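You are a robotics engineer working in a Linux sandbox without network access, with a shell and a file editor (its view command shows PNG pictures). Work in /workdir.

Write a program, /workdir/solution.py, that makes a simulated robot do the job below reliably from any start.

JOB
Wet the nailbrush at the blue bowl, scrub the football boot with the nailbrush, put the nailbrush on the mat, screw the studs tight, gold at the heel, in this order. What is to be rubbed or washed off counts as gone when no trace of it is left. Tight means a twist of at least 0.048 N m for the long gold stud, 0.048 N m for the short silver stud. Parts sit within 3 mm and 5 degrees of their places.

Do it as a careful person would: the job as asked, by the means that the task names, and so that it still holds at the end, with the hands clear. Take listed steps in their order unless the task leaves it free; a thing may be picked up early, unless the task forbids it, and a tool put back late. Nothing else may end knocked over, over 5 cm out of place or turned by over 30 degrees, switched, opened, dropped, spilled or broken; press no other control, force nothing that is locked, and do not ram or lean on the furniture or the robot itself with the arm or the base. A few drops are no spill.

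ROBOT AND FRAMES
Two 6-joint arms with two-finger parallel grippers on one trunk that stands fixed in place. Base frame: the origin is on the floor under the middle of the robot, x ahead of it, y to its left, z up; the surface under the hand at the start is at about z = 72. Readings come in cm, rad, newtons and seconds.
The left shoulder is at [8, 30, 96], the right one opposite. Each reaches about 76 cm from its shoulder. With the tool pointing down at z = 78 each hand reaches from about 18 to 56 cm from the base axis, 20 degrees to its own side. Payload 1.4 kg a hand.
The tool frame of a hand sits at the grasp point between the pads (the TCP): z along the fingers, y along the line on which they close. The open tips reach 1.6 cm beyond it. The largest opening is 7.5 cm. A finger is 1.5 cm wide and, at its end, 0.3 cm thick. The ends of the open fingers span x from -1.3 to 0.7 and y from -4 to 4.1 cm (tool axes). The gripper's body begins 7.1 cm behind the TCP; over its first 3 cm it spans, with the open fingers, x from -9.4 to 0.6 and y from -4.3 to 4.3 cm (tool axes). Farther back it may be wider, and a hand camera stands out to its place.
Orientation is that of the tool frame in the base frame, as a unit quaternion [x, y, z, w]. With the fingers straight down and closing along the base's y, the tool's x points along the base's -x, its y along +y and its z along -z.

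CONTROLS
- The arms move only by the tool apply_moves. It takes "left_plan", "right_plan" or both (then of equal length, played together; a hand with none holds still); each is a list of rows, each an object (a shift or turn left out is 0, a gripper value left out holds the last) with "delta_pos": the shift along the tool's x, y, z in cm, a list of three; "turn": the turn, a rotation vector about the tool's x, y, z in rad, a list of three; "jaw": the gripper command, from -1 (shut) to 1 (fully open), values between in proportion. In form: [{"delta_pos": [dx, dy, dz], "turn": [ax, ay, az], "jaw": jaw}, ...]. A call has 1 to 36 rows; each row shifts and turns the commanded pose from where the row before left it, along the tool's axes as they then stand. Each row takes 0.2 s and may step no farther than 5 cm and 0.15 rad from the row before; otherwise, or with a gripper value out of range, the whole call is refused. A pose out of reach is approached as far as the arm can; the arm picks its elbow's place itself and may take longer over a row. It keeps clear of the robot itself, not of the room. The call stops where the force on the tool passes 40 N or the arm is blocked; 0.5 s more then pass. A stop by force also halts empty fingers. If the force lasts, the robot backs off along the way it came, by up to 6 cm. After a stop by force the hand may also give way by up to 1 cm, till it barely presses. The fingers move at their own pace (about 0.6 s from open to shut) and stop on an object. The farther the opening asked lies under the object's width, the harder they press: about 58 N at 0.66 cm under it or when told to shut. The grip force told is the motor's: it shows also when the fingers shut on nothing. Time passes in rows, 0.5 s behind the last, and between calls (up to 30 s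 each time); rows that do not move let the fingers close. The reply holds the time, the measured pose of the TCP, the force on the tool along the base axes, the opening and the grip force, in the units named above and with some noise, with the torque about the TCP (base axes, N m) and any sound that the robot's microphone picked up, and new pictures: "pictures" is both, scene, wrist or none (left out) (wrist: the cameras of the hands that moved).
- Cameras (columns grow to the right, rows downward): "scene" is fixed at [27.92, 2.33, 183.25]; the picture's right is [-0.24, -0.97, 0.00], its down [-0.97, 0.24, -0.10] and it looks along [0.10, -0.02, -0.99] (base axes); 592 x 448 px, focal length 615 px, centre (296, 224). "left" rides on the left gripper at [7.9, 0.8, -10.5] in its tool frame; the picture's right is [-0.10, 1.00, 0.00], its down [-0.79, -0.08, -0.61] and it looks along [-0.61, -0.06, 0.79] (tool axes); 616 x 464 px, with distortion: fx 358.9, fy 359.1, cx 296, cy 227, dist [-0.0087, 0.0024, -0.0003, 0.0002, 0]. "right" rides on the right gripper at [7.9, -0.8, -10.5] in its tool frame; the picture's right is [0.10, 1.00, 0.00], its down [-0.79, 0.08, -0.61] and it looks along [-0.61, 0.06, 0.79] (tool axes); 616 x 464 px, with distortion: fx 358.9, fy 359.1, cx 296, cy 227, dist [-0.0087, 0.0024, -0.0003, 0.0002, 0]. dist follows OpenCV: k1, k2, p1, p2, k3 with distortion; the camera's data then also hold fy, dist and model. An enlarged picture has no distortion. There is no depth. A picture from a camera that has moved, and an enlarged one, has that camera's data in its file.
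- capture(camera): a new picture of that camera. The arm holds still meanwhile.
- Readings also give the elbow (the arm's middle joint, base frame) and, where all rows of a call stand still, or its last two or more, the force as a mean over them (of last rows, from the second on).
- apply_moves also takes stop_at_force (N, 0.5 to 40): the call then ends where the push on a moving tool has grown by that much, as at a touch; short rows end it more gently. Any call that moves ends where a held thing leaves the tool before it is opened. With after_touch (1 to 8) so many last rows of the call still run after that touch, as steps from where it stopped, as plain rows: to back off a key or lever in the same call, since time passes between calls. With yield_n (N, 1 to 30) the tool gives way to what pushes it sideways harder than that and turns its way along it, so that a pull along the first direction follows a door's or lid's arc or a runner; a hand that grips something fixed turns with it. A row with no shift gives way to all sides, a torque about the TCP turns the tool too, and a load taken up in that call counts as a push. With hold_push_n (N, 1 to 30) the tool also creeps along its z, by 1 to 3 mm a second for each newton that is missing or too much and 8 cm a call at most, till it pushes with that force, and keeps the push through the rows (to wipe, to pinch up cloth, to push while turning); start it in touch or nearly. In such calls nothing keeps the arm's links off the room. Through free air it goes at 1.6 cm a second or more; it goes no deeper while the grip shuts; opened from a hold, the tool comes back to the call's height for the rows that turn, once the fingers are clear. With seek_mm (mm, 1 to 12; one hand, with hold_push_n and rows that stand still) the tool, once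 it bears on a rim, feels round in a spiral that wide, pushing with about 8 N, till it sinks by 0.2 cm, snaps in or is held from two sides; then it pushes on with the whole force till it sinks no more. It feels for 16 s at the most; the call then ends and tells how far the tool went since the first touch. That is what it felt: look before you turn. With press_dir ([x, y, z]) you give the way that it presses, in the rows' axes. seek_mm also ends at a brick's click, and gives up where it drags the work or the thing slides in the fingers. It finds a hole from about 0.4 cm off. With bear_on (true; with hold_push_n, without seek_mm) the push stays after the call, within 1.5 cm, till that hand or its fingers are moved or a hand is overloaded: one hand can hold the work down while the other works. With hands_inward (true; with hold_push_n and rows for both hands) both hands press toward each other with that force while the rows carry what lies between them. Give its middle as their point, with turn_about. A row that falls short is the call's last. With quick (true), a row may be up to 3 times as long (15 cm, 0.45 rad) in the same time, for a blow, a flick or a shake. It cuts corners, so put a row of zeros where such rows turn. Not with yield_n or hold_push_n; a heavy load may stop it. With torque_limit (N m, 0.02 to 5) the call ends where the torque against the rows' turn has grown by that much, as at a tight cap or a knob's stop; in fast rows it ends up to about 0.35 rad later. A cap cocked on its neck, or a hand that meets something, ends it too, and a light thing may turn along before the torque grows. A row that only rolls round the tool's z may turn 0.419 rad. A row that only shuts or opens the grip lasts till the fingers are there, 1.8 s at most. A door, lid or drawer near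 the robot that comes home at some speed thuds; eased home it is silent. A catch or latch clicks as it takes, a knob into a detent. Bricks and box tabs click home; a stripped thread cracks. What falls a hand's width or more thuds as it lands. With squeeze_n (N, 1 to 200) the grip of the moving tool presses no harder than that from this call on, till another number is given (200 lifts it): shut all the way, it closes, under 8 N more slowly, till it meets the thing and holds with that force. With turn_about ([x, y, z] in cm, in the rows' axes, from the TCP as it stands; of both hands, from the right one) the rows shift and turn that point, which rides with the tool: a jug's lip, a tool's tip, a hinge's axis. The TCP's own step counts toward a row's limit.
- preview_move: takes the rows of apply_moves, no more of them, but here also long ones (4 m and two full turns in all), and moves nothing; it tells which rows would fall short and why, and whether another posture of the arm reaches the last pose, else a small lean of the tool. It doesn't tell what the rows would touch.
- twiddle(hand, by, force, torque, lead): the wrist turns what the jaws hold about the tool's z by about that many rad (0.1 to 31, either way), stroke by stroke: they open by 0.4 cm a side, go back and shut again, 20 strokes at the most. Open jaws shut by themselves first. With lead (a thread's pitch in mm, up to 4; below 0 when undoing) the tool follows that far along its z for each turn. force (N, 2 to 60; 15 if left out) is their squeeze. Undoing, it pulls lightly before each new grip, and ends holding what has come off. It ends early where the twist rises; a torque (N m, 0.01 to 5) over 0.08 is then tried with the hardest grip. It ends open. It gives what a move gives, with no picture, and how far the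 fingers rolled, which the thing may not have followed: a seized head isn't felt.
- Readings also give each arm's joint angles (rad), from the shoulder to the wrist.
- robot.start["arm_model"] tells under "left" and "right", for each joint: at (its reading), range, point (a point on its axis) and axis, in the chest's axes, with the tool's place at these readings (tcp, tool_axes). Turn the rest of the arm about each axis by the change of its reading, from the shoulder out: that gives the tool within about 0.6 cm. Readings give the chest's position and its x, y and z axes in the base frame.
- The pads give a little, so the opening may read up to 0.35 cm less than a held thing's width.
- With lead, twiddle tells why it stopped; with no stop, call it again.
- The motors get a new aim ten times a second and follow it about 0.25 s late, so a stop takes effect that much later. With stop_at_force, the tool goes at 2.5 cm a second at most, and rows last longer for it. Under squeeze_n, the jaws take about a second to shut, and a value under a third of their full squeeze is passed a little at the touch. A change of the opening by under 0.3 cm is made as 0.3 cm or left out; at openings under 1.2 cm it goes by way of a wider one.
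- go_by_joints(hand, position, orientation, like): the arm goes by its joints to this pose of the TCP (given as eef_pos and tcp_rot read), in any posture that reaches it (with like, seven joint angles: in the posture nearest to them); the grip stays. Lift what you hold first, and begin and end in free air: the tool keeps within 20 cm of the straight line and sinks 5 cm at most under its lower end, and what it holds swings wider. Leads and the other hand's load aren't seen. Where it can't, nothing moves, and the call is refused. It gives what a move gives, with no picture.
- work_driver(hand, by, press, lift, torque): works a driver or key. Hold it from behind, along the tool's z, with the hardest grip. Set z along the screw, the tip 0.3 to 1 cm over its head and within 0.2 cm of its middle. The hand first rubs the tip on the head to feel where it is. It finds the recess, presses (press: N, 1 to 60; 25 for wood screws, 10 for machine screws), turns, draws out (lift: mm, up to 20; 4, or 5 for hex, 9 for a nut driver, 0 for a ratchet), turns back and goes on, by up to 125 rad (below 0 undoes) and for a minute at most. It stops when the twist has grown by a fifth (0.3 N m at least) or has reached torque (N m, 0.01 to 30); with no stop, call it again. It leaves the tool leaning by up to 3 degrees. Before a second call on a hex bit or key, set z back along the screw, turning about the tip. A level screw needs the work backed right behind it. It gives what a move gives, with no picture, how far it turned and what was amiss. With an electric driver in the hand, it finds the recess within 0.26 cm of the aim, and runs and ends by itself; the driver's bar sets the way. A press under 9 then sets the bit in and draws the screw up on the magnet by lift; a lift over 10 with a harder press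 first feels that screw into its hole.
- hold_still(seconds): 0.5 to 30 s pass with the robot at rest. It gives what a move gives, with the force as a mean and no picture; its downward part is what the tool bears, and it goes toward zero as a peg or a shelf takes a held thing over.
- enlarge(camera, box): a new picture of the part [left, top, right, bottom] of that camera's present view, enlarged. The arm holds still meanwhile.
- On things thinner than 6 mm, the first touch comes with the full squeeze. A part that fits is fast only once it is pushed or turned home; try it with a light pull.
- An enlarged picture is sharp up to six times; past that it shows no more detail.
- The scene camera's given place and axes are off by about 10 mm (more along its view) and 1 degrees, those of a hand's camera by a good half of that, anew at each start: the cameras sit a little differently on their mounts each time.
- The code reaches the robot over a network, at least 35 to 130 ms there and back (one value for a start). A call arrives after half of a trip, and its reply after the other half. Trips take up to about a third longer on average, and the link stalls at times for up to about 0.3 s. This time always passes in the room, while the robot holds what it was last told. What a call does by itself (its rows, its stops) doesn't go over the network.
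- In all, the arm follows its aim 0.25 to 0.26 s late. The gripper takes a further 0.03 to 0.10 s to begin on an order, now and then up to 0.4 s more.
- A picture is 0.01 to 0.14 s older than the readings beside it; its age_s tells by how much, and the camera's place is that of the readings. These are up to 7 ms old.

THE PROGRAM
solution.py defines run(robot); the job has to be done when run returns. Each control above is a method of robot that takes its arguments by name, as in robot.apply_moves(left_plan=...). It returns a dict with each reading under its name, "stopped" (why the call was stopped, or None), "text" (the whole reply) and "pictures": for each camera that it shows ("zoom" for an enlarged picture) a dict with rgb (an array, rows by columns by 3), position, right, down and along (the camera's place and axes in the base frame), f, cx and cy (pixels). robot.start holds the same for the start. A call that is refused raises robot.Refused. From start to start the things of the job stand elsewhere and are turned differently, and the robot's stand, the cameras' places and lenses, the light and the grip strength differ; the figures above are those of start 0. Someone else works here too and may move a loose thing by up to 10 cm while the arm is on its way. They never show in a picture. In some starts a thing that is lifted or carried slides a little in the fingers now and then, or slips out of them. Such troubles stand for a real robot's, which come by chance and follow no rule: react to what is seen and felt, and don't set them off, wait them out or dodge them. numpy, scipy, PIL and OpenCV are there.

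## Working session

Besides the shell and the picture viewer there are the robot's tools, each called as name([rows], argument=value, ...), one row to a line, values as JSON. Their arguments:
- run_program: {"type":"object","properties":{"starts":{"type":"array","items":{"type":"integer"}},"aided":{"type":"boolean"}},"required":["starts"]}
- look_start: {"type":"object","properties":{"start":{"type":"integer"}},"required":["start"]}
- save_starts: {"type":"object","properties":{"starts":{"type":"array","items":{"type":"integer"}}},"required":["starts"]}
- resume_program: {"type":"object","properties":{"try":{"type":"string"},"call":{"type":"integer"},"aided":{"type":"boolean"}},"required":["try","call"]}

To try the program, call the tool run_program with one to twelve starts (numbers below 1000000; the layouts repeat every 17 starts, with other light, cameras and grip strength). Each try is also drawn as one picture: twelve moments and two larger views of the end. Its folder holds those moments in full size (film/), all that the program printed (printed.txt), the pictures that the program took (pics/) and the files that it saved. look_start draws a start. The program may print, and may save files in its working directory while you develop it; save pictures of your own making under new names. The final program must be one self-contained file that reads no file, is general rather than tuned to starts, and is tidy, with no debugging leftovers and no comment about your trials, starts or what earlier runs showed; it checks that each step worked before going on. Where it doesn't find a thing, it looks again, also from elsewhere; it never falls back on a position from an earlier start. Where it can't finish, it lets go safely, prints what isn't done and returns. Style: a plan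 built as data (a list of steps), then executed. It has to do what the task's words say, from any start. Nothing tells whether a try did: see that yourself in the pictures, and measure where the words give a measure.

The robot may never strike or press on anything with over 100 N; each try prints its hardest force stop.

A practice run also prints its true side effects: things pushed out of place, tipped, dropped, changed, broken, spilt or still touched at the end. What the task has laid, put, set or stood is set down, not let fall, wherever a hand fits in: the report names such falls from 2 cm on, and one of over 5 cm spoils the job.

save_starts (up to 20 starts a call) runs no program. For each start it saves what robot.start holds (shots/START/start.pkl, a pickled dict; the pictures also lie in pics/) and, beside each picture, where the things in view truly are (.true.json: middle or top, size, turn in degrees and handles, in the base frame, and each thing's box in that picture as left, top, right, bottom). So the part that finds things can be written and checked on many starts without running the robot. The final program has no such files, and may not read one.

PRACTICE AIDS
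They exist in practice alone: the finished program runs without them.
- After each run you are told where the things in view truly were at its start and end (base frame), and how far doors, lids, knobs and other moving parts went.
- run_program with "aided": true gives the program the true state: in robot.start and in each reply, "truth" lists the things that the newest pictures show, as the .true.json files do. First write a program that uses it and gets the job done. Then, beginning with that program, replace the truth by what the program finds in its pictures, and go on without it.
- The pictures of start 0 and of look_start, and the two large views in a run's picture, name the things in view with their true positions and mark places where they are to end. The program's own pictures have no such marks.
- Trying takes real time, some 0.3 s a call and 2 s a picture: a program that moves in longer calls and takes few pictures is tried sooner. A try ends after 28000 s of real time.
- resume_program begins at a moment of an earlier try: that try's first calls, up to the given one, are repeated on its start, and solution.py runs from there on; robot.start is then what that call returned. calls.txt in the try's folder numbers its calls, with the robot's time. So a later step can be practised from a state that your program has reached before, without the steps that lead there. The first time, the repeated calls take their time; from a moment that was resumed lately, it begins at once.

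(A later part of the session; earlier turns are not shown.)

```bash
cd /workdir; cat src/p5_space.py src/p6_things.py
```

```text
# ---------------------------------------------------------------- keeping clear of things

TRUNK = (-10, -41, 79), (14, 41, 86)      # the robot's own top plate
STUD_AREA = (-24, -21, TABLE), (0, 23, BOARD + 2.5)       # in front of the boot
TABLE_AREA = (-23, -42, -99), (15, 22, 99)                # what is carried should stay above this
FINGER_Z = np.array([-5.1, -3.4, -2.3, -1.2, -0.3, 0.4, 1.0, 1.45])
FINGER_BACK = np.array([-8.6, -5.6, -4.1, -2.7, -2.0, -1.55, -1.1, -0.8])
FINGER_FRONT = np.linspace(0.7, 0.4, 8)
FINGER_THICK = np.array([3.2, 2.3, 1.6, 1.0, 0.75, 0.55, 0.35, 0.2])


def hand_spheres(opening, camera_y):
    """Spheres (x, y, z, radius) that cover a hand in its tool frame, padded more the farther from the tips."""
    spheres = [(x, side * (opening / 2 + 0.08 + y), z, 0.12)
               for z, back, front, thick in zip(FINGER_Z, FINGER_BACK, FINGER_FRONT, FINGER_THICK)
               for x in np.linspace(back, front, 3 if z > -1 else 5) for y in (0, thick) for side in (-1, 1)]
    spheres += [(x, y, z, 0.8) for x in np.linspace(-8.6, -0.2, 4) for y in np.linspace(-3.5, 3.5, 4) for z in (-6.5, -9.3)]
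    spheres += [(x, camera_y, -11.5, 0.7) for x in (0.5, 2.5, 4.5, 6.5)]
    spheres += [(8.7, camera_y, -11.5, 1.3), (-4.35, 0, -11, 3.1), (-4.35, 0, -14, 3.1)]
    spheres = np.array(spheres)
    spheres[:, 3] += np.minimum(0.45, 0.045 * np.linalg.norm(spheres[:, :3] - [0, 0, 1.5], axis=1))
    return spheres


def box_distance(points, low, high):
    d = np.maximum(np.asarray(low) - points, points - np.asarray(high))
    return np.linalg.norm(np.maximum(d, 0), axis=-1) + np.minimum(d.max(-1), 0)


class Scene:
    """What is known about the things on the table."""

    def __init__(self, arms):
        self.arms = arms
        self.boot = self.bowl = self.brush = self.mat = None
        self.studs, self.searched = [], False

    @property
    def table(self):
        return self.boot.p[2] + TABLE if self.boot else TABLE_HEIGHT

    def ground(self, points):
        """Height of what lies under points: the sole (if they are above it), the rack, the board or the table."""
        x, y, z = np.moveaxis(self.boot.local(points), -1, 0)
        return self.boot.p[2] + np.select([(sole_distance(x, y) < 0) & (z > -2), (abs(x + 12.5) < 1.25) & (abs(y) < 14),
                                           (abs(x + 5) < 13) & (abs(y) < 22)], [0, RACK, BOARD], TABLE)

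    def solids(self, skip=None):
        """What may hide a stud from a camera."""
        pose = self.boot.p, self.boot.R
        return [block(pose, (-13.75, -14, TABLE), (-11.25, 14, RACK - 0.1)), block(pose, (-18, -22, TABLE), (8, 22, BOARD - 0.3)),
                block(pose, (-4.8, -13.6, -9), (4.8, 13.6, -0.4))] + [stud.solid() for stud in self.studs if stud is not skip]

    def screens(self):
        """What may hide the brush from a camera: the boot and the bowl's wall."""
        wall = [block((self.bowl.p, R), (6.2, -1.8, -BOWL_HEIGHT), (6.85, 1.8, 0)) for R in spin(UP, np.arange(12) * 30 * DEG)]
        return self.solids()[2:] + wall

    def distance(self, points, skip=()):
        if self.boot is None:
            return np.minimum(points[..., 2] - TABLE_HEIGHT - 16, 62 - points[..., 0])
        local = self.boot.local(points)
        gaps = [local[..., 2] - TABLE, box_distance(local, (-18, -22, TABLE), (8, 22, BOARD)),
                box_distance(local, (-13.75, -14, TABLE), (-11.25, 14, RACK)),
                box_distance(local, (20, -99, TABLE), (99, 99, 14)),
                box_distance(np.stack([sole_distance(local[..., 0], local[..., 1]), local[..., 2]], -1), (-99, -99), (0, 0)),
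                box_distance(local, (-4, -11, TABLE), (4, 11, BOARD - 0.3)) - 1.5]
        if not self.searched:
            gaps.append(box_distance(local, *STUD_AREA))
        for stud in self.studs:
            if stud not in skip:
                x, y, z = np.moveaxis((points - stud.p) @ stud.R, -1, 0)
                height = CONES[stud.kind][2]
                gaps.append(box_distance(np.stack([np.hypot(x, y) - np.interp(z, [0.8, height], [1.0, 0.6]), z], -1),
                                         (-9, -0.2), (0, height)))
        if self.bowl and self.bowl not in skip:
            x, y, z = np.moveaxis(points - self.bowl.p, -1, 0)
            gaps.append(box_distance(np.stack([np.hypot(x, y), z], -1), (6.25, -9), (6.95, 0)))
        if self.brush and self.brush not in skip:
            gaps.append(box_distance((points - self.brush.p) @ self.brush.R, -BRUSH * [0.5, 0.5, 1], BRUSH * [0.5, 0.5, 0]))
        return np.min(gaps, 0)

    def clearance(self, arm, q, opening=None, load=None, skip=(), solids=()):
        """Smallest gap between the things and an arm with a load (a body in the tool frame), per posture."""
        spheres = hand_spheres(arm.opening if opening is None else opening, arm.mount[0][1])
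        spheres = np.vstack([spheres, load.spheres()]) if load else spheres
        p, R, joints, _ = arm.chain.forward(np.nan_to_num(q) + arm.error[:6])
        hand = p[:, None] + spheres[:, :3] @ np.swapaxes(R, 1, 2)
        links = np.stack([joints[:, 4], joints[:, 3], (2 * joints[:, 3] + joints[:, 2]) / 3], 1)
        points, radii = np.concatenate([hand, links], 1), np.r_[spheres[:, 3], 5.5, 5.0, 4.0]
        gaps = self.distance(points + arm.error[6:9], skip) - radii
        if solids:
            gaps = np.minimum(gaps, solid_distance(points + arm.error[6:9], solids) - radii)
        points, radii = points[:, radii > 0.7], radii[radii > 0.7]
        upper = joints[:, 2:3] - joints[:, 1:2]
        part = np.clip(((points - joints[:, 1:2]) * upper).sum(-1, keepdims=True) / (upper ** 2).sum(-1, keepdims=True), -0.3, 0.7)
        own = np.minimum(box_distance(points, *TRUNK) - np.maximum(radii + 1.0, 5.4),
                         np.linalg.norm(points - joints[:, 1:2] - part * upper, axis=-1) - 6.5 - radii)
        return np.minimum(gaps.min(1), own.min(1))

    def overhang(self, arm, q):
        """How far beyond the table a loaded hand is."""
        return box_distance(self.boot.local(arm.pose_at(q)[0]), *TABLE_AREA).clip(0) if arm.held else np.zeros(len(q))

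    def room(self, arm, poses, opening=None, skip=()):
        """Ease of poses: the gap (cm) to the things, or 20 times the joints' margin (rad) if that is less."""
        q = arm.joints(*stack(poses))
        room = 20 * (arm.chain.margin(q) - 0.02)
        reached = room > 0
        if reached.any():
            room[reached] = np.minimum(room[reached], self.clearance(arm, q[reached], opening, skip=skip))
        return np.where(reached, room, -9.0)

    def route(self, arm, goal, skip=()):
        """Postures from where an arm is to a goal posture, keeping clear of everything."""
        ends, other = np.array([arm.q, goal]), self.arms[arm is self.arms[0]]
        places = arm.pose_at(ends)[0]
        solids = other.solids() + ([other.load().solid()] if other.held else [])
        tight = np.minimum(self.clearance(arm, ends, None, arm.held, skip, solids), 1.5) - 0.25

        def steps(a, b, fine=1.0):
            (p0, p1), (R0, R1) = arm.pose_at(np.array([a, b]))
            size = max(np.linalg.norm(p1 - p0) / 3.5, np.linalg.norm(to_vector(R0.T @ R1)) / 0.125, abs(b - a).max() / 0.14)
            n = max(1, int(np.ceil(size * fine)))
            return a + (b - a) * np.arange(1, n + 1)[:, None] / n

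        def free(path):
            away = np.linalg.norm(arm.pose_at(path)[0][:, None] - places, axis=2)
            needed = np.minimum((tight + 0.2 * away).min(1), 2.0)
            return self.clearance(arm, path, None, arm.held, skip, solids) > needed

        nodes = list(ends)
        for q in (*ends, ends.mean(0)):
            p, R = arm.pose_at(q)
            inward = unit((arm.base - p) * [1, 1, 0])
            for shift in (4 * UP, 9 * UP, 17 * UP, -5 * R[:, 2], -12 * R[:, 2], 10 * UP + 6 * inward, 20 * UP + 8 * inward):
                nodes.append(arm.joints(p + shift, R))
            for radius, height in ((36, 98), (48, 98), (42, 110)):
                nodes.append(arm.joints((arm.base * [1, 1, 0]) - radius * inward + height * UP, attitude(heading(-inward), 0.6)))
        nodes = np.array(nodes)
        usable = (arm.chain.margin(nodes) > 0.03) & free(np.nan_to_num(nodes))
        nodes = nodes[usable | (np.arange(len(nodes)) < 2)]
        cost = np.linalg.norm((nodes[:, None] - nodes) * [2, 2, 1.5, 1, 1, 0.7], axis=2) + 0.1
        cost[:, 2:] += 0.2 * self.overhang(arm, nodes[2:])
        queue, done = [(0.0, 0.0, (0,))] if tight[1] > -0.9 else [], set()
        while queue:
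            _, spent, chain = heapq.heappop(queue)
            last = chain[-1]
            if last in done or (len(chain) > 1 and not free(steps(nodes[chain[-2]], nodes[last], 2.5)).all()):
                continue
            if last == 1:
                return np.vstack([steps(nodes[i], nodes[j]) for i, j in zip(chain, chain[1:])])
            done.add(last)
            for i in set(range(len(nodes))) - done:
                heapq.heappush(queue, (spent + cost[last, i] + cost[i, 1] * (i != 1), spent + cost[last, i], chain + (i,)))
        arm.astray = tight[0] < 1
        raise Trouble(f"there is no free way for the {arm.side} arm")

    def travel(self, arm, pose, skip=()):
        """Take an arm through free air to a pose."""
        goal = arm.joints(*pose)
        if not arm.chain.margin(goal) > -0.02:
            raise Trouble(f"the {arm.side} arm cannot reach there")
        for _ in range(2):
            aims = arm.aims(self.route(arm, goal, skip))
            arm.send(aims + aims[-1:] * 2)
            if np.linalg.norm(arm.pose()[0] - pose[0]) < 1.5:
                return
            arm.resync()
        arm.astray = True
        raise Trouble(f"the {arm.side} arm did not get there")

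    def lookouts(self, arm, points, distances, steep=0.5):
        """Postures in free air for looking down at points; the camera's places; which points each one shows."""
        target = points.mean(0)
        grid = np.array(list(itertools.product(np.arange(-1.2, 1.21, 0.2), np.arange(-0.3, 1.0, 0.15), distances,
                                               (-0.5, 0, 0.5) if arm.held else (0,), np.arange(-0.45, 0.2, 0.12), [1])))
        R = attitude(heading(target - arm.base) + grid[:, 0], grid[:, 1])
        place, axes = arm.camera()
        ray = (R @ axes @ unit(grid[:, 3:])[..., None])[..., 0]
        eyes = target - grid[:, 2:3] * ray
        q = arm.joints(eyes - R @ place, R)
        good = arm.chain.margin(q) > 0.06
        good[good] = (self.clearance(arm, q[good], load=arm.held) > 3.5) & (self.overhang(arm, q[good]) == 0)
        if not good.any():
            raise Trouble(f"the {arm.side} hand has no place to look from")
        good &= -ray[:, 2] > min(steep, -ray[good, 2].min() - 0.25)
        return q[good], eyes[good], arm.in_view((points - eyes[good, None]) @ R[good] + place)


# ---------------------------------------------------------------- finding the boot, the bowl, the brush and the mat

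BRUSH = np.array([10.5, 3.8, 3.7])
BACK, ROUNDING = 1.8, 0.35                # of the brush's red back
BRISTLES = np.array([9.4, 2.6])
BOWL_RIM, BOWL_HEIGHT = (6.35, 6.85), 5.0
MAT, MAT_HEIGHT = np.array([17.0, 10.0]), 0.3
TABLE_HEIGHT = 72.0                       # as the robot's description gives it


class Brush(Body):
    """p is the middle of the back's top face, x runs along it, the bristles point down z."""

    CENTRE = np.array([0, 0, -BACK / 2])

    @property
    def foot(self):
        return self.p - BRUSH[2] * self.axis

    def solid(self, pad=0.0):
        return block((self.p, self.R), -BRUSH * [0.5, 0.5, 1] - pad, BRUSH * [0.5, 0.5, 0] + pad)

    def spheres(self):
        centres = np.array(list(itertools.product(np.linspace(-4.4, 4.4, 5), (-1.1, 1.1), (-0.9, -2.8))))
        return np.c_[self.p + centres @ self.R.T, np.full(len(centres), 0.9)]


def corners(low, high):
    return np.array(list(itertools.product(*zip(low, high))), float)


BACK_HULL = np.array([corner * (np.r_[BRUSH[:2], BACK] / 2 - ROUNDING + ROUNDING * unit(out)) + Brush.CENTRE
                      for corner in corners([-1] * 3, [1] * 3) for out in corners([0] * 3, [1] * 3)[1:]])
BRISTLE_HULL = corners([*-BRISTLES / 2, -BRUSH[2]], [*BRISTLES / 2, -BACK])


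def red_parts(view):
    return colour_classes(cv2.GaussianBlur(view.rgb.astype(np.float32), (0, 0), 0.7))["red"].astype(np.float32)


class Silhouette:
    """The red of a picture round a place, for fitting the brush to; further `solids` may hide parts of it."""

    BLURS = (0.6, 0.2)

    def __init__(self, view, place, solids=(), radius=9.0):
        self.view, self.depth = view, max((place - view.p) @ view.R[:, 2], 5.0)
        step = max(1, int(0.22 * view.focal[0] / self.depth))
        self.grain = step * self.depth / view.focal[0]
        columns, rows = view.size // step
        red = red_parts(view)[:rows * step, :columns * step].reshape(rows, step, columns, step).mean((1, 3))
        pixels = (np.stack(np.meshgrid(np.arange(columns), np.arange(rows)), -1) + 0.5) * step - 0.5
        points = view.p + view.rays(pixels) * np.linalg.norm(place - view.p)
        known = np.linalg.norm(points - place, axis=2) < radius
        known[known] = view.shows(points[known], solids) | (red[known] > 0.9)
        self.at = view.slopes(pixels[known]) * self.depth
        self.red = {blur: ndimage.gaussian_filter(red * known, blur / self.grain)[known]
                    / ndimage.gaussian_filter(1.0 * known, blur / self.grain)[known] for blur in self.BLURS}

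    def outside(self, hull, brush):
        """How far (cm) each sample lies outside the outline of a convex part of a brush."""
        d = (brush.p + hull @ brush.R.T - self.view.p) @ self.view.R
        xy = d[:, :2] / np.maximum(d[:, 2:], 0.5) * self.depth
        xy = xy[cv2.convexHull(xy.astype(np.float32), returnPoints=False)[:, 0]]
        normals = unit((np.roll(xy, -1, 0) - xy)[:, ::-1] * [1, -1])
        return (normals @ self.at.T - (xy * normals).sum(1, keepdims=True)).max(0)

    def expected(self, brush, blur):
        """The red that a brush would show, and the samples near its back."""
        back = self.outside(BACK_HULL, brush)
        red = ndtr(-back / blur)
        if (self.view.p - brush.p) @ brush.axis < -BACK:
            red -= ndtr(-np.maximum(back, self.outside(BRISTLE_HULL, brush)) / blur)
        return red, back < 1.5

    def overlap(self, brush, blur):
        red, near = self.expected(brush, blur)
        return np.minimum(red, self.red[blur])[near].sum() / (np.maximum(red, self.red[blur])[near].sum() + 0.5 / self.grain ** 2)


def fit_brush(guess, silhouettes, doubt, pivot=None, blurs=Silhouette.BLURS):
    """Move the brush's model onto the red in pictures; `doubt` is the guess's, in cm and rad about its own axes."""
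    pivot, doubt = guess.middle if pivot is None else pivot, np.array(doubt, float)
    free = np.eye(6)[doubt > 0] * doubt

    def moved(x):
        shift, turn = (x @ free).reshape(2, 3) @ guess.R.T
        R = from_vector(turn)
        return guess.placed(pivot + shift + R @ (guess.p - pivot), R @ guess.R)

    def misfit(x, blur):
        brush = moved(x)
        return np.concatenate([(s.expected(brush, blur)[0] - s.red[blur]) * s.grain / 0.15 for s in silhouettes] + [x])

    x = np.zeros(len(free))
    for blur in blurs:
        x = least_squares(misfit, x, args=(blur,), max_nfev=14, xtol=1e-3, ftol=1e-3).x
    brush = moved(x)
    brush.score = np.mean([s.overlap(brush, blurs[-1]) for s in silhouettes])
    return brush


def any_brush(silhouettes, middle):
    """The brush near a point that several pictures show, however it lies."""
    rough, doubt = [], (2, 2, 2, 0.5, 0.5, 0.5)
    for roll, pitch in itertools.product(np.arange(4) * np.pi / 2, (0, -0.7, 0.7)):
        turns = spin(UP, np.arange(12) * np.pi / 12) @ spin((0, 1, 0), pitch) @ spin((1, 0, 0), roll)
        starts = [Brush(middle - R @ Brush.CENTRE, R) for R in (*turns, *(spin(UP, np.pi) @ turns))]
        start = max(starts, key=lambda brush: sum(s.overlap(brush, 0.6) for s in silhouettes))
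        rough.append(fit_brush(start, silhouettes, doubt, blurs=(0.6,)))
    rough = sorted(rough, key=lambda brush: -brush.score)[:5]
    return max((fit_brush(brush, silhouettes, doubt, blurs=(0.2,)) for brush in rough), key=lambda brush: brush.score)


def lying_level(brush):
    """A brush laid on the face that is nearest to the ground, and which of its axes is then upright."""
    upright = abs(brush.R[2]) == abs(brush.R[2]).max()
    R = Rotation.align_vectors([UP * np.sign(brush.R[2] @ upright)], [brush.R @ upright])[0].as_matrix() @ brush.R
    return brush.placed(brush.middle - R @ brush.CENTRE, R), upright


def red_spot(view, scene, near, radius):
    """Where the largest red patch near a place on the table lies, or None."""
    _, _, stats, middles = cv2.connectedComponentsWithStats(red_parts(view).astype(np.uint8))
    spots = []
    for pixels, middle in zip(stats[1:, 4], middles[1:]):
        if pixels > 40 and view.rays(middle)[2] < -0.2:
            place = view.on_plane(middle, scene.boot.p[2] + 2.5)
            if view.p[2] < place[2] or sole_distance(*scene.boot.local(place)[:2]) > 1:
                place = view.on_plane(middle, scene.table + 2.5)
            area = pixels / view.scale(place) ** 2
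            if 4 < area < 120 and box_distance(scene.boot.local(place), *TABLE_AREA) < 7 and np.linalg.norm((place - near)[:2]) < radius:
                spots.append((area, place))
    return max(spots, key=lambda spot: spot[0], default=(0, None))[1]


def bowl_colours(view, bowl):
    """Whether the far side of a bowl's rim has blue inside and none outside."""
    around = level(heading(bowl.p - view.p) + np.linspace(-1.5, 1.5, 30))
    points = bowl.p + np.array([5.9 * around - 0.7 * UP, 7.7 * around])
    inside, outside = colour_classes(view.colours(points, 0.2))["blue"][:, view.shows(points[0]) & view.shows(points[1])]
    return (inside & ~outside).sum() >= 0.5 * len(inside)


def sole_distance(x, y):
    """Distance from the outline of the sole, below zero inside."""
    along = np.clip(y, -10.1, 9.6)
    return np.hypot(x, y - along) - np.interp(along, [-10.1, -6.5, -3, 3, 9.6], [3.7, 5.2, 4.95, 4.1, 3.9])


def rectangle(size):
    return lambda x, y: np.maximum(abs(x) - size[0] / 2, abs(y) - size[1] / 2)


def colour_classes(rgb):
    red, green, blue = np.moveaxis(rgb + 6, -1, 0)
    value, least = rgb.max(-1), rgb.min(-1)
    bright = np.percentile(value, 90)
    reddish, bluish = np.log(red / green), np.log(blue / green)
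    classes = {"red": (reddish + 0.8 * bluish > 0.31) & (bluish + 0.17 * reddish < 0.125),
               "blue": (blue > 1.2 * red) & (blue > 1.05 * green),
               "green": (green > 1.13 * red) & (green > blue),
               "white": (least > 0.72 * value) & (value > 0.62 * bright),
               "dark": (least > 0.6 * value) & (value < 0.5 * bright)}
    classes["dark or red"] = classes["dark"] | classes["red"]
    classes["water"] = classes["blue"] | classes["white"]
    return {**classes, **{"not " + name: ~found for name, found in classes.items()}}


# A thing's height over the table, its outline, its symmetry, and the colours at distances from that outline.
LOOKS = {
    "boot": (-TABLE, sole_distance, 360, [("white", -2, -0.3), ("not white", 0.7, 2.5), ("green", 2, 12, 0.15)]),
    "bowl": (BOWL_HEIGHT, lambda x, y: np.hypot(x, y) - 6.6, 1,
             [("water", -9, -0.6, 0.6), ("blue", -2.2, -0.6, 0.5), ("white", -0.25, 0.25, 0.7), ("not water", 0.8, 2.5)]),
    "brush": (BRUSH[2] - 0.4, rectangle(BRUSH), 180, [("red", -9, -0.2), ("not red", 0.7, 2.5)]),
    "mat": (MAT_HEIGHT, rectangle(MAT), 180, [("dark or red", -9, -0.2), ("not dark", 0.3, 2.0)]),
}


def spot(view, name, floor, middle, half, grain=0.4):
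    """Score, place and yaw of the best match for a thing's look, within `half` cm of a place on a floor."""
    height, outline, symmetry, bands = LOOKS[name]

    def sheet(reach):
        steps = np.arange(-int(reach / grain), int(reach / grain) + 1) * grain
        return np.stack(np.meshgrid(steps, steps, [0], indexing="ij"), -1)[:, :, 0]

    points = sheet(half + 10) + [middle[0], middle[1], floor + height]
    known = cv2.erode(view.shows(points.reshape(-1, 3)).reshape(points.shape[:2]).astype(np.float32), np.ones((3, 3)))
    classes = colour_classes(view.colours(points, grain))
    window, best = sheet(14 + max(band[2] for band in bands) if name == "boot" else 12), (0.0, None, 0.0)
    for yaw in np.arange(-symmetry // 2, symmetry // 2, 6) * DEG:
        distance = outline(*np.moveaxis(window @ spin(UP, yaw), -1, 0)[:2])
        score = (abs(points - middle)[..., :2].max(-1) <= half).astype(float)
        for colour, near, far, *enough in bands:
            band = ((distance > near) & (distance < far)).astype(np.float32)
            seen, right = (cv2.filter2D(layer, -1, band / band.sum(), borderType=cv2.BORDER_CONSTANT)
                           for layer in (known, known * classes[colour]))
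            score *= np.clip(right / (0.85 * seen + 0.15) / (enough or [1])[0], 0, 1)
        if score.max() > best[0]:
            best = score.max(), points[np.unravel_index(score.argmax(), score.shape)], yaw
    return best
```

```bash
cd /workdir; cat src/p7_look.py
```

```text
# ---------------------------------------------------------------- looking round

# Where the hands wait while the table is searched: angle outward, radius, height, lean.
WAITING = [(0, 34, 97, 0), (70, 30, 99, 0), (-25, 32, 101, 0.15), (25, 42, 97, 0.4), (-10, 24, 97, -0.1)]
WORK_AREA = np.array([48.0, 0.0, 0.0]), 36


def ring(middle, radius, count=12):
    return middle + radius * level(np.arange(count) * 2 * np.pi / count)


class Station:
    """The two arms and the table in front of them."""

    def __init__(self, robot):
        self.robot, self.left, self.right = robot, Arm(robot, "left"), Arm(robot, "right")
        self.scene = Scene((self.left, self.right))

    def other(self, arm):
        return self.right if arm is self.left else self.left

    def park(self, arm, place=WAITING[1]):
        angle, radius, height, lean = place
        yaw = angle * DEG * np.sign(arm.base[1])
        pose = arm.base * [1, 1, 0] + radius * level(yaw) + height * UP, attitude(yaw, lean)
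        if np.linalg.norm(arm.pose()[0] - pose[0]) > 3:
            self.scene.travel(arm, pose)

    def overview(self):
        picture = self.robot.capture(camera="scene")["pictures"]["scene"]
        return View(picture, solids=self.left.solids(1.0) + self.right.solids(1.0))

    def note(self, name, place, yaw):
        if name == "boot":
            self.scene.boot = Boot(place, yaw)
        elif name == "bowl":
            self.scene.bowl = Rings(place, BOWL_RIM)
        elif name == "brush":
            self.scene.brush = Brush(place + 0.4 * UP, spin(UP, yaw))
        else:
            self.scene.mat = Body(place, spin(UP, yaw))

    def find_things(self):
        """Rough places of the large things, from the scene camera or else from the hands."""
        for arm in (self.left, self.right):
            arm.rise(max(WAITING[0][2] - arm.pose()[0][2], 0), step=4)
            arm.resync()
        found = {}
        for place in WAITING:
            for arm in (self.left, self.right):
                self.park(arm, place)
            for look in (self.overview, self.left.look, self.right.look)[:1 if place in WAITING[:2] else 3]:
                missing = [name for name in LOOKS if found.get(name, [0])[0] < (0.75 if name == "mat" else 0.6)]
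                view = look() if missing else None
                for name in missing:
                    found[name] = max(found.get(name, [-1]), spot(view, name, TABLE_HEIGHT, *WORK_AREA), key=lambda f: f[0])
            if min(score for score, _, _ in found.values()) > 0.6:
                break
        for name, (score, place, yaw) in found.items():
            if score < 0.4:
                raise Trouble(f"the {name} was not found")
            self.note(name, place, yaw)

    def calibrate(self, arm, count):
        """Learn an arm's errors from several views of the boot's sockets."""
        boot = self.scene.boot
        self.park(self.other(arm))
        self.scene.studs, self.scene.searched = [], False
        arm.sightings, used = [], []
        for _ in range(count + 5):
            q, _, shown = self.scene.lookouts(arm, boot.sockets, (22, 27, 33, 40))
            q = q[shown.sum(1) == shown.sum(1).max()]
            apart = np.linalg.norm(q[:, None] - used, axis=2).min(1) if used else -np.linalg.norm(q - np.median(q, 0), axis=1)
            used.append(q[apart.argmax()])
            self.scene.travel(arm, arm.pose_at(used[-1]))
            if boot.sight(arm, arm.look()) or boot.sight(arm, arm.zoom(boot.p, 30)):
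                arm.calibrate()
                if arm is self.left:
                    self.anchor(arm)
            if len(arm.sightings) >= count:
                break
        arm.tips = finger_tips(arm)
        if len(arm.sightings) < count // 2 or arm.calibrate() > 2.0:
            raise Trouble(f"the {arm.side} hand could not make out the boot's sockets")

    def anchor(self, arm):
        """Put the boot where an arm sees it if that arm's foot is taken to stand right."""
        scene, turn = self.scene, spin(arm.chain.axes[0], -arm.error[0])

        def moved(points):
            return arm.base + (points - arm.error[6:9] * [1, 1, 0] - arm.base) @ turn.T

        for thing in (scene.bowl, scene.brush, scene.mat):
            thing.p = thing.p + moved(scene.boot.p) - scene.boot.p
        scene.boot.stand(moved(scene.boot.p), scene.boot.yaw + heading(turn[:, 0]))
        arm.sightings = [(q, sense, moved(marks), *rest) for q, sense, marks, *rest in arm.sightings]
        arm.error[[0, 6, 7]] = 0

    def visit(self, arm, points, distances, used, steep=0.5, screens=()):
        """Go to a lookout for points, away from the camera places in `used`; which of the points it shows."""
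        q, eyes, shown = self.scene.lookouts(arm, points, distances, steep)
        worth = (shown * (1 - unit(points - eyes[:, None])[..., 2])).mean(1) - 0.03 * np.linalg.norm(q - arm.q, axis=1)
        for eye in used:
            worth -= 0.6 * np.exp(-np.linalg.norm(eyes - eye, axis=1) / 10)
        for solid in screens:
            worth -= hidden(eyes, points.mean(0), solid)
        if arm.held:
            hands = arm.pose_at(q)[0]
            worth -= 0.012 * (hands[:, 2] - self.scene.ground(hands))
        used.append(eyes[worth.argmax()])
        self.scene.travel(arm, arm.pose_at(q[worth.argmax()]))
        return shown[worth.argmax()]

    def locate(self, arm, name):
        """Find the bowl or the mat anew with a hand camera."""
        scene = self.scene
        self.park(self.other(arm))
        near = getattr(scene, name).p
        for radius in (7, 14, 22):
            points, used = np.vstack([ring(near, radius), ring(near, radius / 2, 6)]), []
            for _ in range(2):
                shown = self.visit(arm, points, (19 + radius, 26 + radius), used)
                points = points if shown.all() else points[~shown]
                view = arm.look()
                score, place, yaw = spot(view, name, scene.table, near, radius + 5)
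                if score > 0.5:
                    self.note(name, place, yaw)
                    if name == "mat" or self.see_bowl(view, 1.2) or score > 0.75:
                        return
            self.park(arm)
            score, place, _ = spot(self.overview(), name, scene.table, *WORK_AREA)
            near = place if score > 0.5 else near
        raise Trouble(f"the {name} was not found")

    def see_bowl(self, view, doubt):
        """Whether a picture shows the bowl about where it is believed to be; if so, note its place."""
        guess = self.scene.bowl
        sketch = Sketch(view, guess.p)
        fits = [refine(guess.placed(place, guess.R), [sketch], (0.8, 0.5, 0.5, 0.3, 0.3, 0.2, 0.2), ((0.3, 0.3, 0.03), (0.002, 0.002, 0.2)))
                for place in (guess.p, *ring(guess.p, doubt, 6))]
        fits = [seen for seen in fits if seen.score > 0.28 and abs(seen.p[2] - guess.p[2]) < 0.9 and bowl_colours(view, seen)]
        self.scene.bowl = max(fits, key=lambda seen: seen.score, default=guess)
        return bool(fits)

    def find_brush(self, arm):
        """Find the brush anew, however it lies, in pictures from two places or more."""
        scene, near = self.scene, self.scene.brush.middle
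        self.park(self.other(arm))
        arm.set_opening(FULL_OPENING)
        for radius in (9, 14, 22):
            views, places, used = [], [], []
            for attempt in range(4):
                wide = 7 if views else radius
                self.visit(arm, np.vstack([ring(near, wide), ring(near, wide / 2, 6)]), (19 + wide, 26 + wide), used, 0.5, scene.screens()[:1])
                view = arm.look()
                place = red_spot(view, scene, near, wide + 12)
                if place is None and attempt and not views:
                    break
                if place is not None:
                    views, places = views + [view], places + [place]
                    near = crossing([view.p for view in views], places)
                if len(views) > 1 and self.make_out_brush(views, near):
                    return
            self.park(arm)
            place = red_spot(self.overview(), scene, near, 99)
            near = near if place is None else place
        raise Trouble("the brush was not found")

    def make_out_brush(self, views, near):
        """Whether pictures agree on the brush near a place; if so, note how it lies."""
        silhouettes = [Silhouette(view, near, self.scene.screens()) for view in views]
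        free = any_brush(silhouettes, near)
        flat, upright = lying_level(free)
        flat = fit_brush(flat, silhouettes, np.r_[[0.5] * 3, 0.2 * upright])
        brush = flat if flat.score > free.score - 0.035 else free
        if brush.score > 0.5:
            self.scene.brush = brush
        return brush.score > 0.5

    def see_brush(self, arm):
        """Whether a new picture shows the brush about where it is believed to be; if so, note its place."""
        guess, upright = self.scene.brush, lying_level(self.scene.brush)[1]
        silhouette = Silhouette(arm.look(), guess.middle, self.scene.screens() + self.other(arm).solids())
        seen = fit_brush(guess, [silhouette], np.r_[np.where(upright, 0.1, 0.4), np.where(upright, 0.1, 0.008)])
        if seen.score > min(0.6, 0.65 * guess.score or 1):
            self.scene.brush = seen
        return self.scene.brush is seen


# ---------------------------------------------------------------- finding the studs

KINDS = ("gold", "gold", "silver", "silver", "silver", "silver")      # by socket
NEAR_AREA, WIDE_AREA = ((-25, -22), (1, 24)), ((-26, -42), (14, 27))
SOLE_AREA = (-5, -13), (5, 13)
SEEN = 0.26                               # least score of a stud's outline


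def blobs(view, boot, area, height, grain=0.15):
    """Places on a level sheet that differ in colour from all that lies round them, each with its contrast."""
    x, y = (np.arange(low - 2.5, high + 2.5, grain) for low, high in zip(*area))
    points = boot.world(np.stack(np.meshgrid(x, y, [height], indexing="ij"), -1)[:, :, 0])
    known = view.shows(points.reshape(-1, 3)).reshape(points.shape[:2]) & (np.linalg.norm(points - view.p, axis=2) < 45)
    red, green, blue = np.moveaxis(np.log(view.colours(points, grain) + 10), -1, 0)
    look = cv2.GaussianBlur(np.dstack([red - green, 0.6 * (blue - green), 0.12 * green]), (0, 0), 0.7)
    look[~ndimage.binary_erosion(known, iterations=2)] = np.nan
    shifts = np.round(ring(0, 1.75 / grain, 16)[:, :2]).astype(int)
    gaps = np.sort([np.linalg.norm(look - np.roll(look, shift, (0, 1)), axis=2) for shift in shifts], axis=0)
    odd = ndimage.gaussian_filter(ndimage.median_filter(np.where(np.isfinite(gaps[8]), gaps[0], 0), 7), 2)
    peaks = (odd == ndimage.maximum_filter(odd, int(3 / grain))) & (odd > 0.055)
    return list(zip(odd[peaks], points[peaks]))


def kind_at(view, place):
    patch = np.stack(np.meshgrid(*[np.linspace(-0.45, 0.45, 12)] * 2), -1) @ view.R[:, :2].T
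    _, green, blue = view.colours(place + patch, 0.05).T + 5
    return "gold" if np.median(blue / green) < 0.55 else "silver"


def best_match(sketch, guesses, span, keep):
    """The stud that fits a picture best, of some guesses that may be up to `span` cm off."""
    rough = [refine(stud, [sketch], (0.15, 0.1, 0.1, 0.06), (0.7, 0.12)) for stud in recognise(sketch, guesses, span, keep)]
    rough = sorted(rough, key=lambda stud: -stud.score)[:3]
    return max((search(stud, [sketch], tilts=np.array([-7, 0, 7]) * DEG) for stud in rough), key=lambda stud: stud.score)


def turned(stud, angle):
    return stud.placed(stud.p, stud.R @ spin(UP, angle))


def named_like(stud, model):
    """The same stud with its corners numbered as in a model."""
    return turned(stud, np.round(heading(model.R[:, 0] @ stud.R) / (60 * DEG)) * 60 * DEG)


class Surveyor(Station):
    """Finds the studs with the left hand's camera."""

    def __init__(self, robot):
        super().__init__(robot)
        self.screwed, self.seats = {}, {}

    def close_up(self, place, width, skip=None):
        view = self.left.zoom(place, width)
        view.solids += self.scene.solids(skip)
        return Sketch(view, place)

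    def examine(self, place, known=None, span=1.0):
        """The stud near a place in a new close picture, however it lies."""
        sketch = self.close_up(place, 5 + 2 * span, known)
        kind = known.kind if known else kind_at(sketch.view, place)
        found = best_match(sketch, [stud.placed(stud.p - stud.middle + place, stud.R) for stud in resting_poses(kind)], span, 12)
        same = best_match(sketch, [known], span, 1) if known else found
        end_on = abs(unit(same.p - sketch.view.p) @ same.axis) > 0.85
        return same if same.score > found.score - (0.1 if end_on else 0.02) and same.score > SEEN else found

    def watch(self, stud, span=0.5, turns=(0,)):
        """A stud that lies about as believed, in a new close picture; and that picture."""
        sketch = self.close_up(stud.middle, 4.5 + span, stud)
        guesses = [turned(stud, angle * DEG) for angle in turns]
        seen = max(best_match(sketch, guesses, span, 3), search(stud, [sketch], (-0.1, 0, 0.1)), key=lambda s: s.score)
        ray = unit(seen.middle - sketch.view.p)
        farther = (seen.middle - stud.middle) @ ray
        if seen.score < 1.3 * stud.sureness and abs(farther) < 1.2:
            seen.p = seen.p - farther * ray / (1 + (seen.score / stud.sureness) ** 12)
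            seen = search(seen, [sketch], (-0.05, 0, 0.05), fixed=ray)
        seen.sureness = max(seen.score, 0.98 * stud.sureness)
        return named_like(seen, stud), sketch

    def rest(self, stud):
        """Put a seen stud down on what lies under it."""
        boot, bottom = self.scene.boot, stud.hull()[:, 2].min()
        floors = self.scene.ground(ring(stud.middle, 0.6))
        if stud.tilt < 10 * DEG and np.linalg.norm((boot.holes - stud.p)[:, :2], axis=1).min() < 0.6:
            floors = np.array([0, -PIN]) + boot.holes[0, 2]
        stud.p = stud.p + (floors[abs(floors - bottom).argmin()] - bottom) * UP
        return stud

    def survey(self):
        """Find all studs that are not screwed in, first where they belong and then all over the table."""
        arm, scene, boot, used = self.left, self.scene, self.scene.boot, []
        scene.studs, scene.searched = list(self.screwed.values()), False
        self.park(self.right)
        arm.set_opening(FULL_OPENING)
        for (left, near), (right, far) in (NEAR_AREA, SOLE_AREA, NEAR_AREA, WIDE_AREA):
            points = boot.world(list(itertools.product(np.arange(left, right, 3), np.arange(near, far, 3), [0])))
            points[:, 2] = 1 + scene.ground(points - (right - left > 12) * 5 * UP)
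            for _ in range(5):
                if len(points) and len(scene.studs) < len(KINDS):
                    points = points[~self.visit(arm, points, (24, 30), used, 0.75)]
                    self.note_studs(arm.look())
        scene.searched = True

    def note_studs(self, view):
        scene = self.scene
        view.solids += scene.solids() + ([scene.brush.solid(0.7)] if scene.brush else [])
        found = blobs(view, scene.boot, WIDE_AREA, BOARD + 0.9) + blobs(view, scene.boot, SOLE_AREA, 0.9)
        for _, place in sorted(found, key=lambda blob: -blob[0])[:8]:
            if all(np.linalg.norm(np.cross(known.middle - view.p, unit(place - view.p))) > 1.4 for known in scene.studs):
                stud = self.examine(place)
                if stud.score > SEEN and sum(known.kind == stud.kind for known in scene.studs) < KINDS.count(stud.kind):
                    scene.studs.append(self.rest(stud))
                    for socket, seat in self.seats.items():
                        if stud.tilt < 8 * DEG and np.linalg.norm((stud.p - seat)[:2]) < 0.5 and stud.p[2] > seat[2] - 1:
                            self.screwed.setdefault(socket, stud)
```

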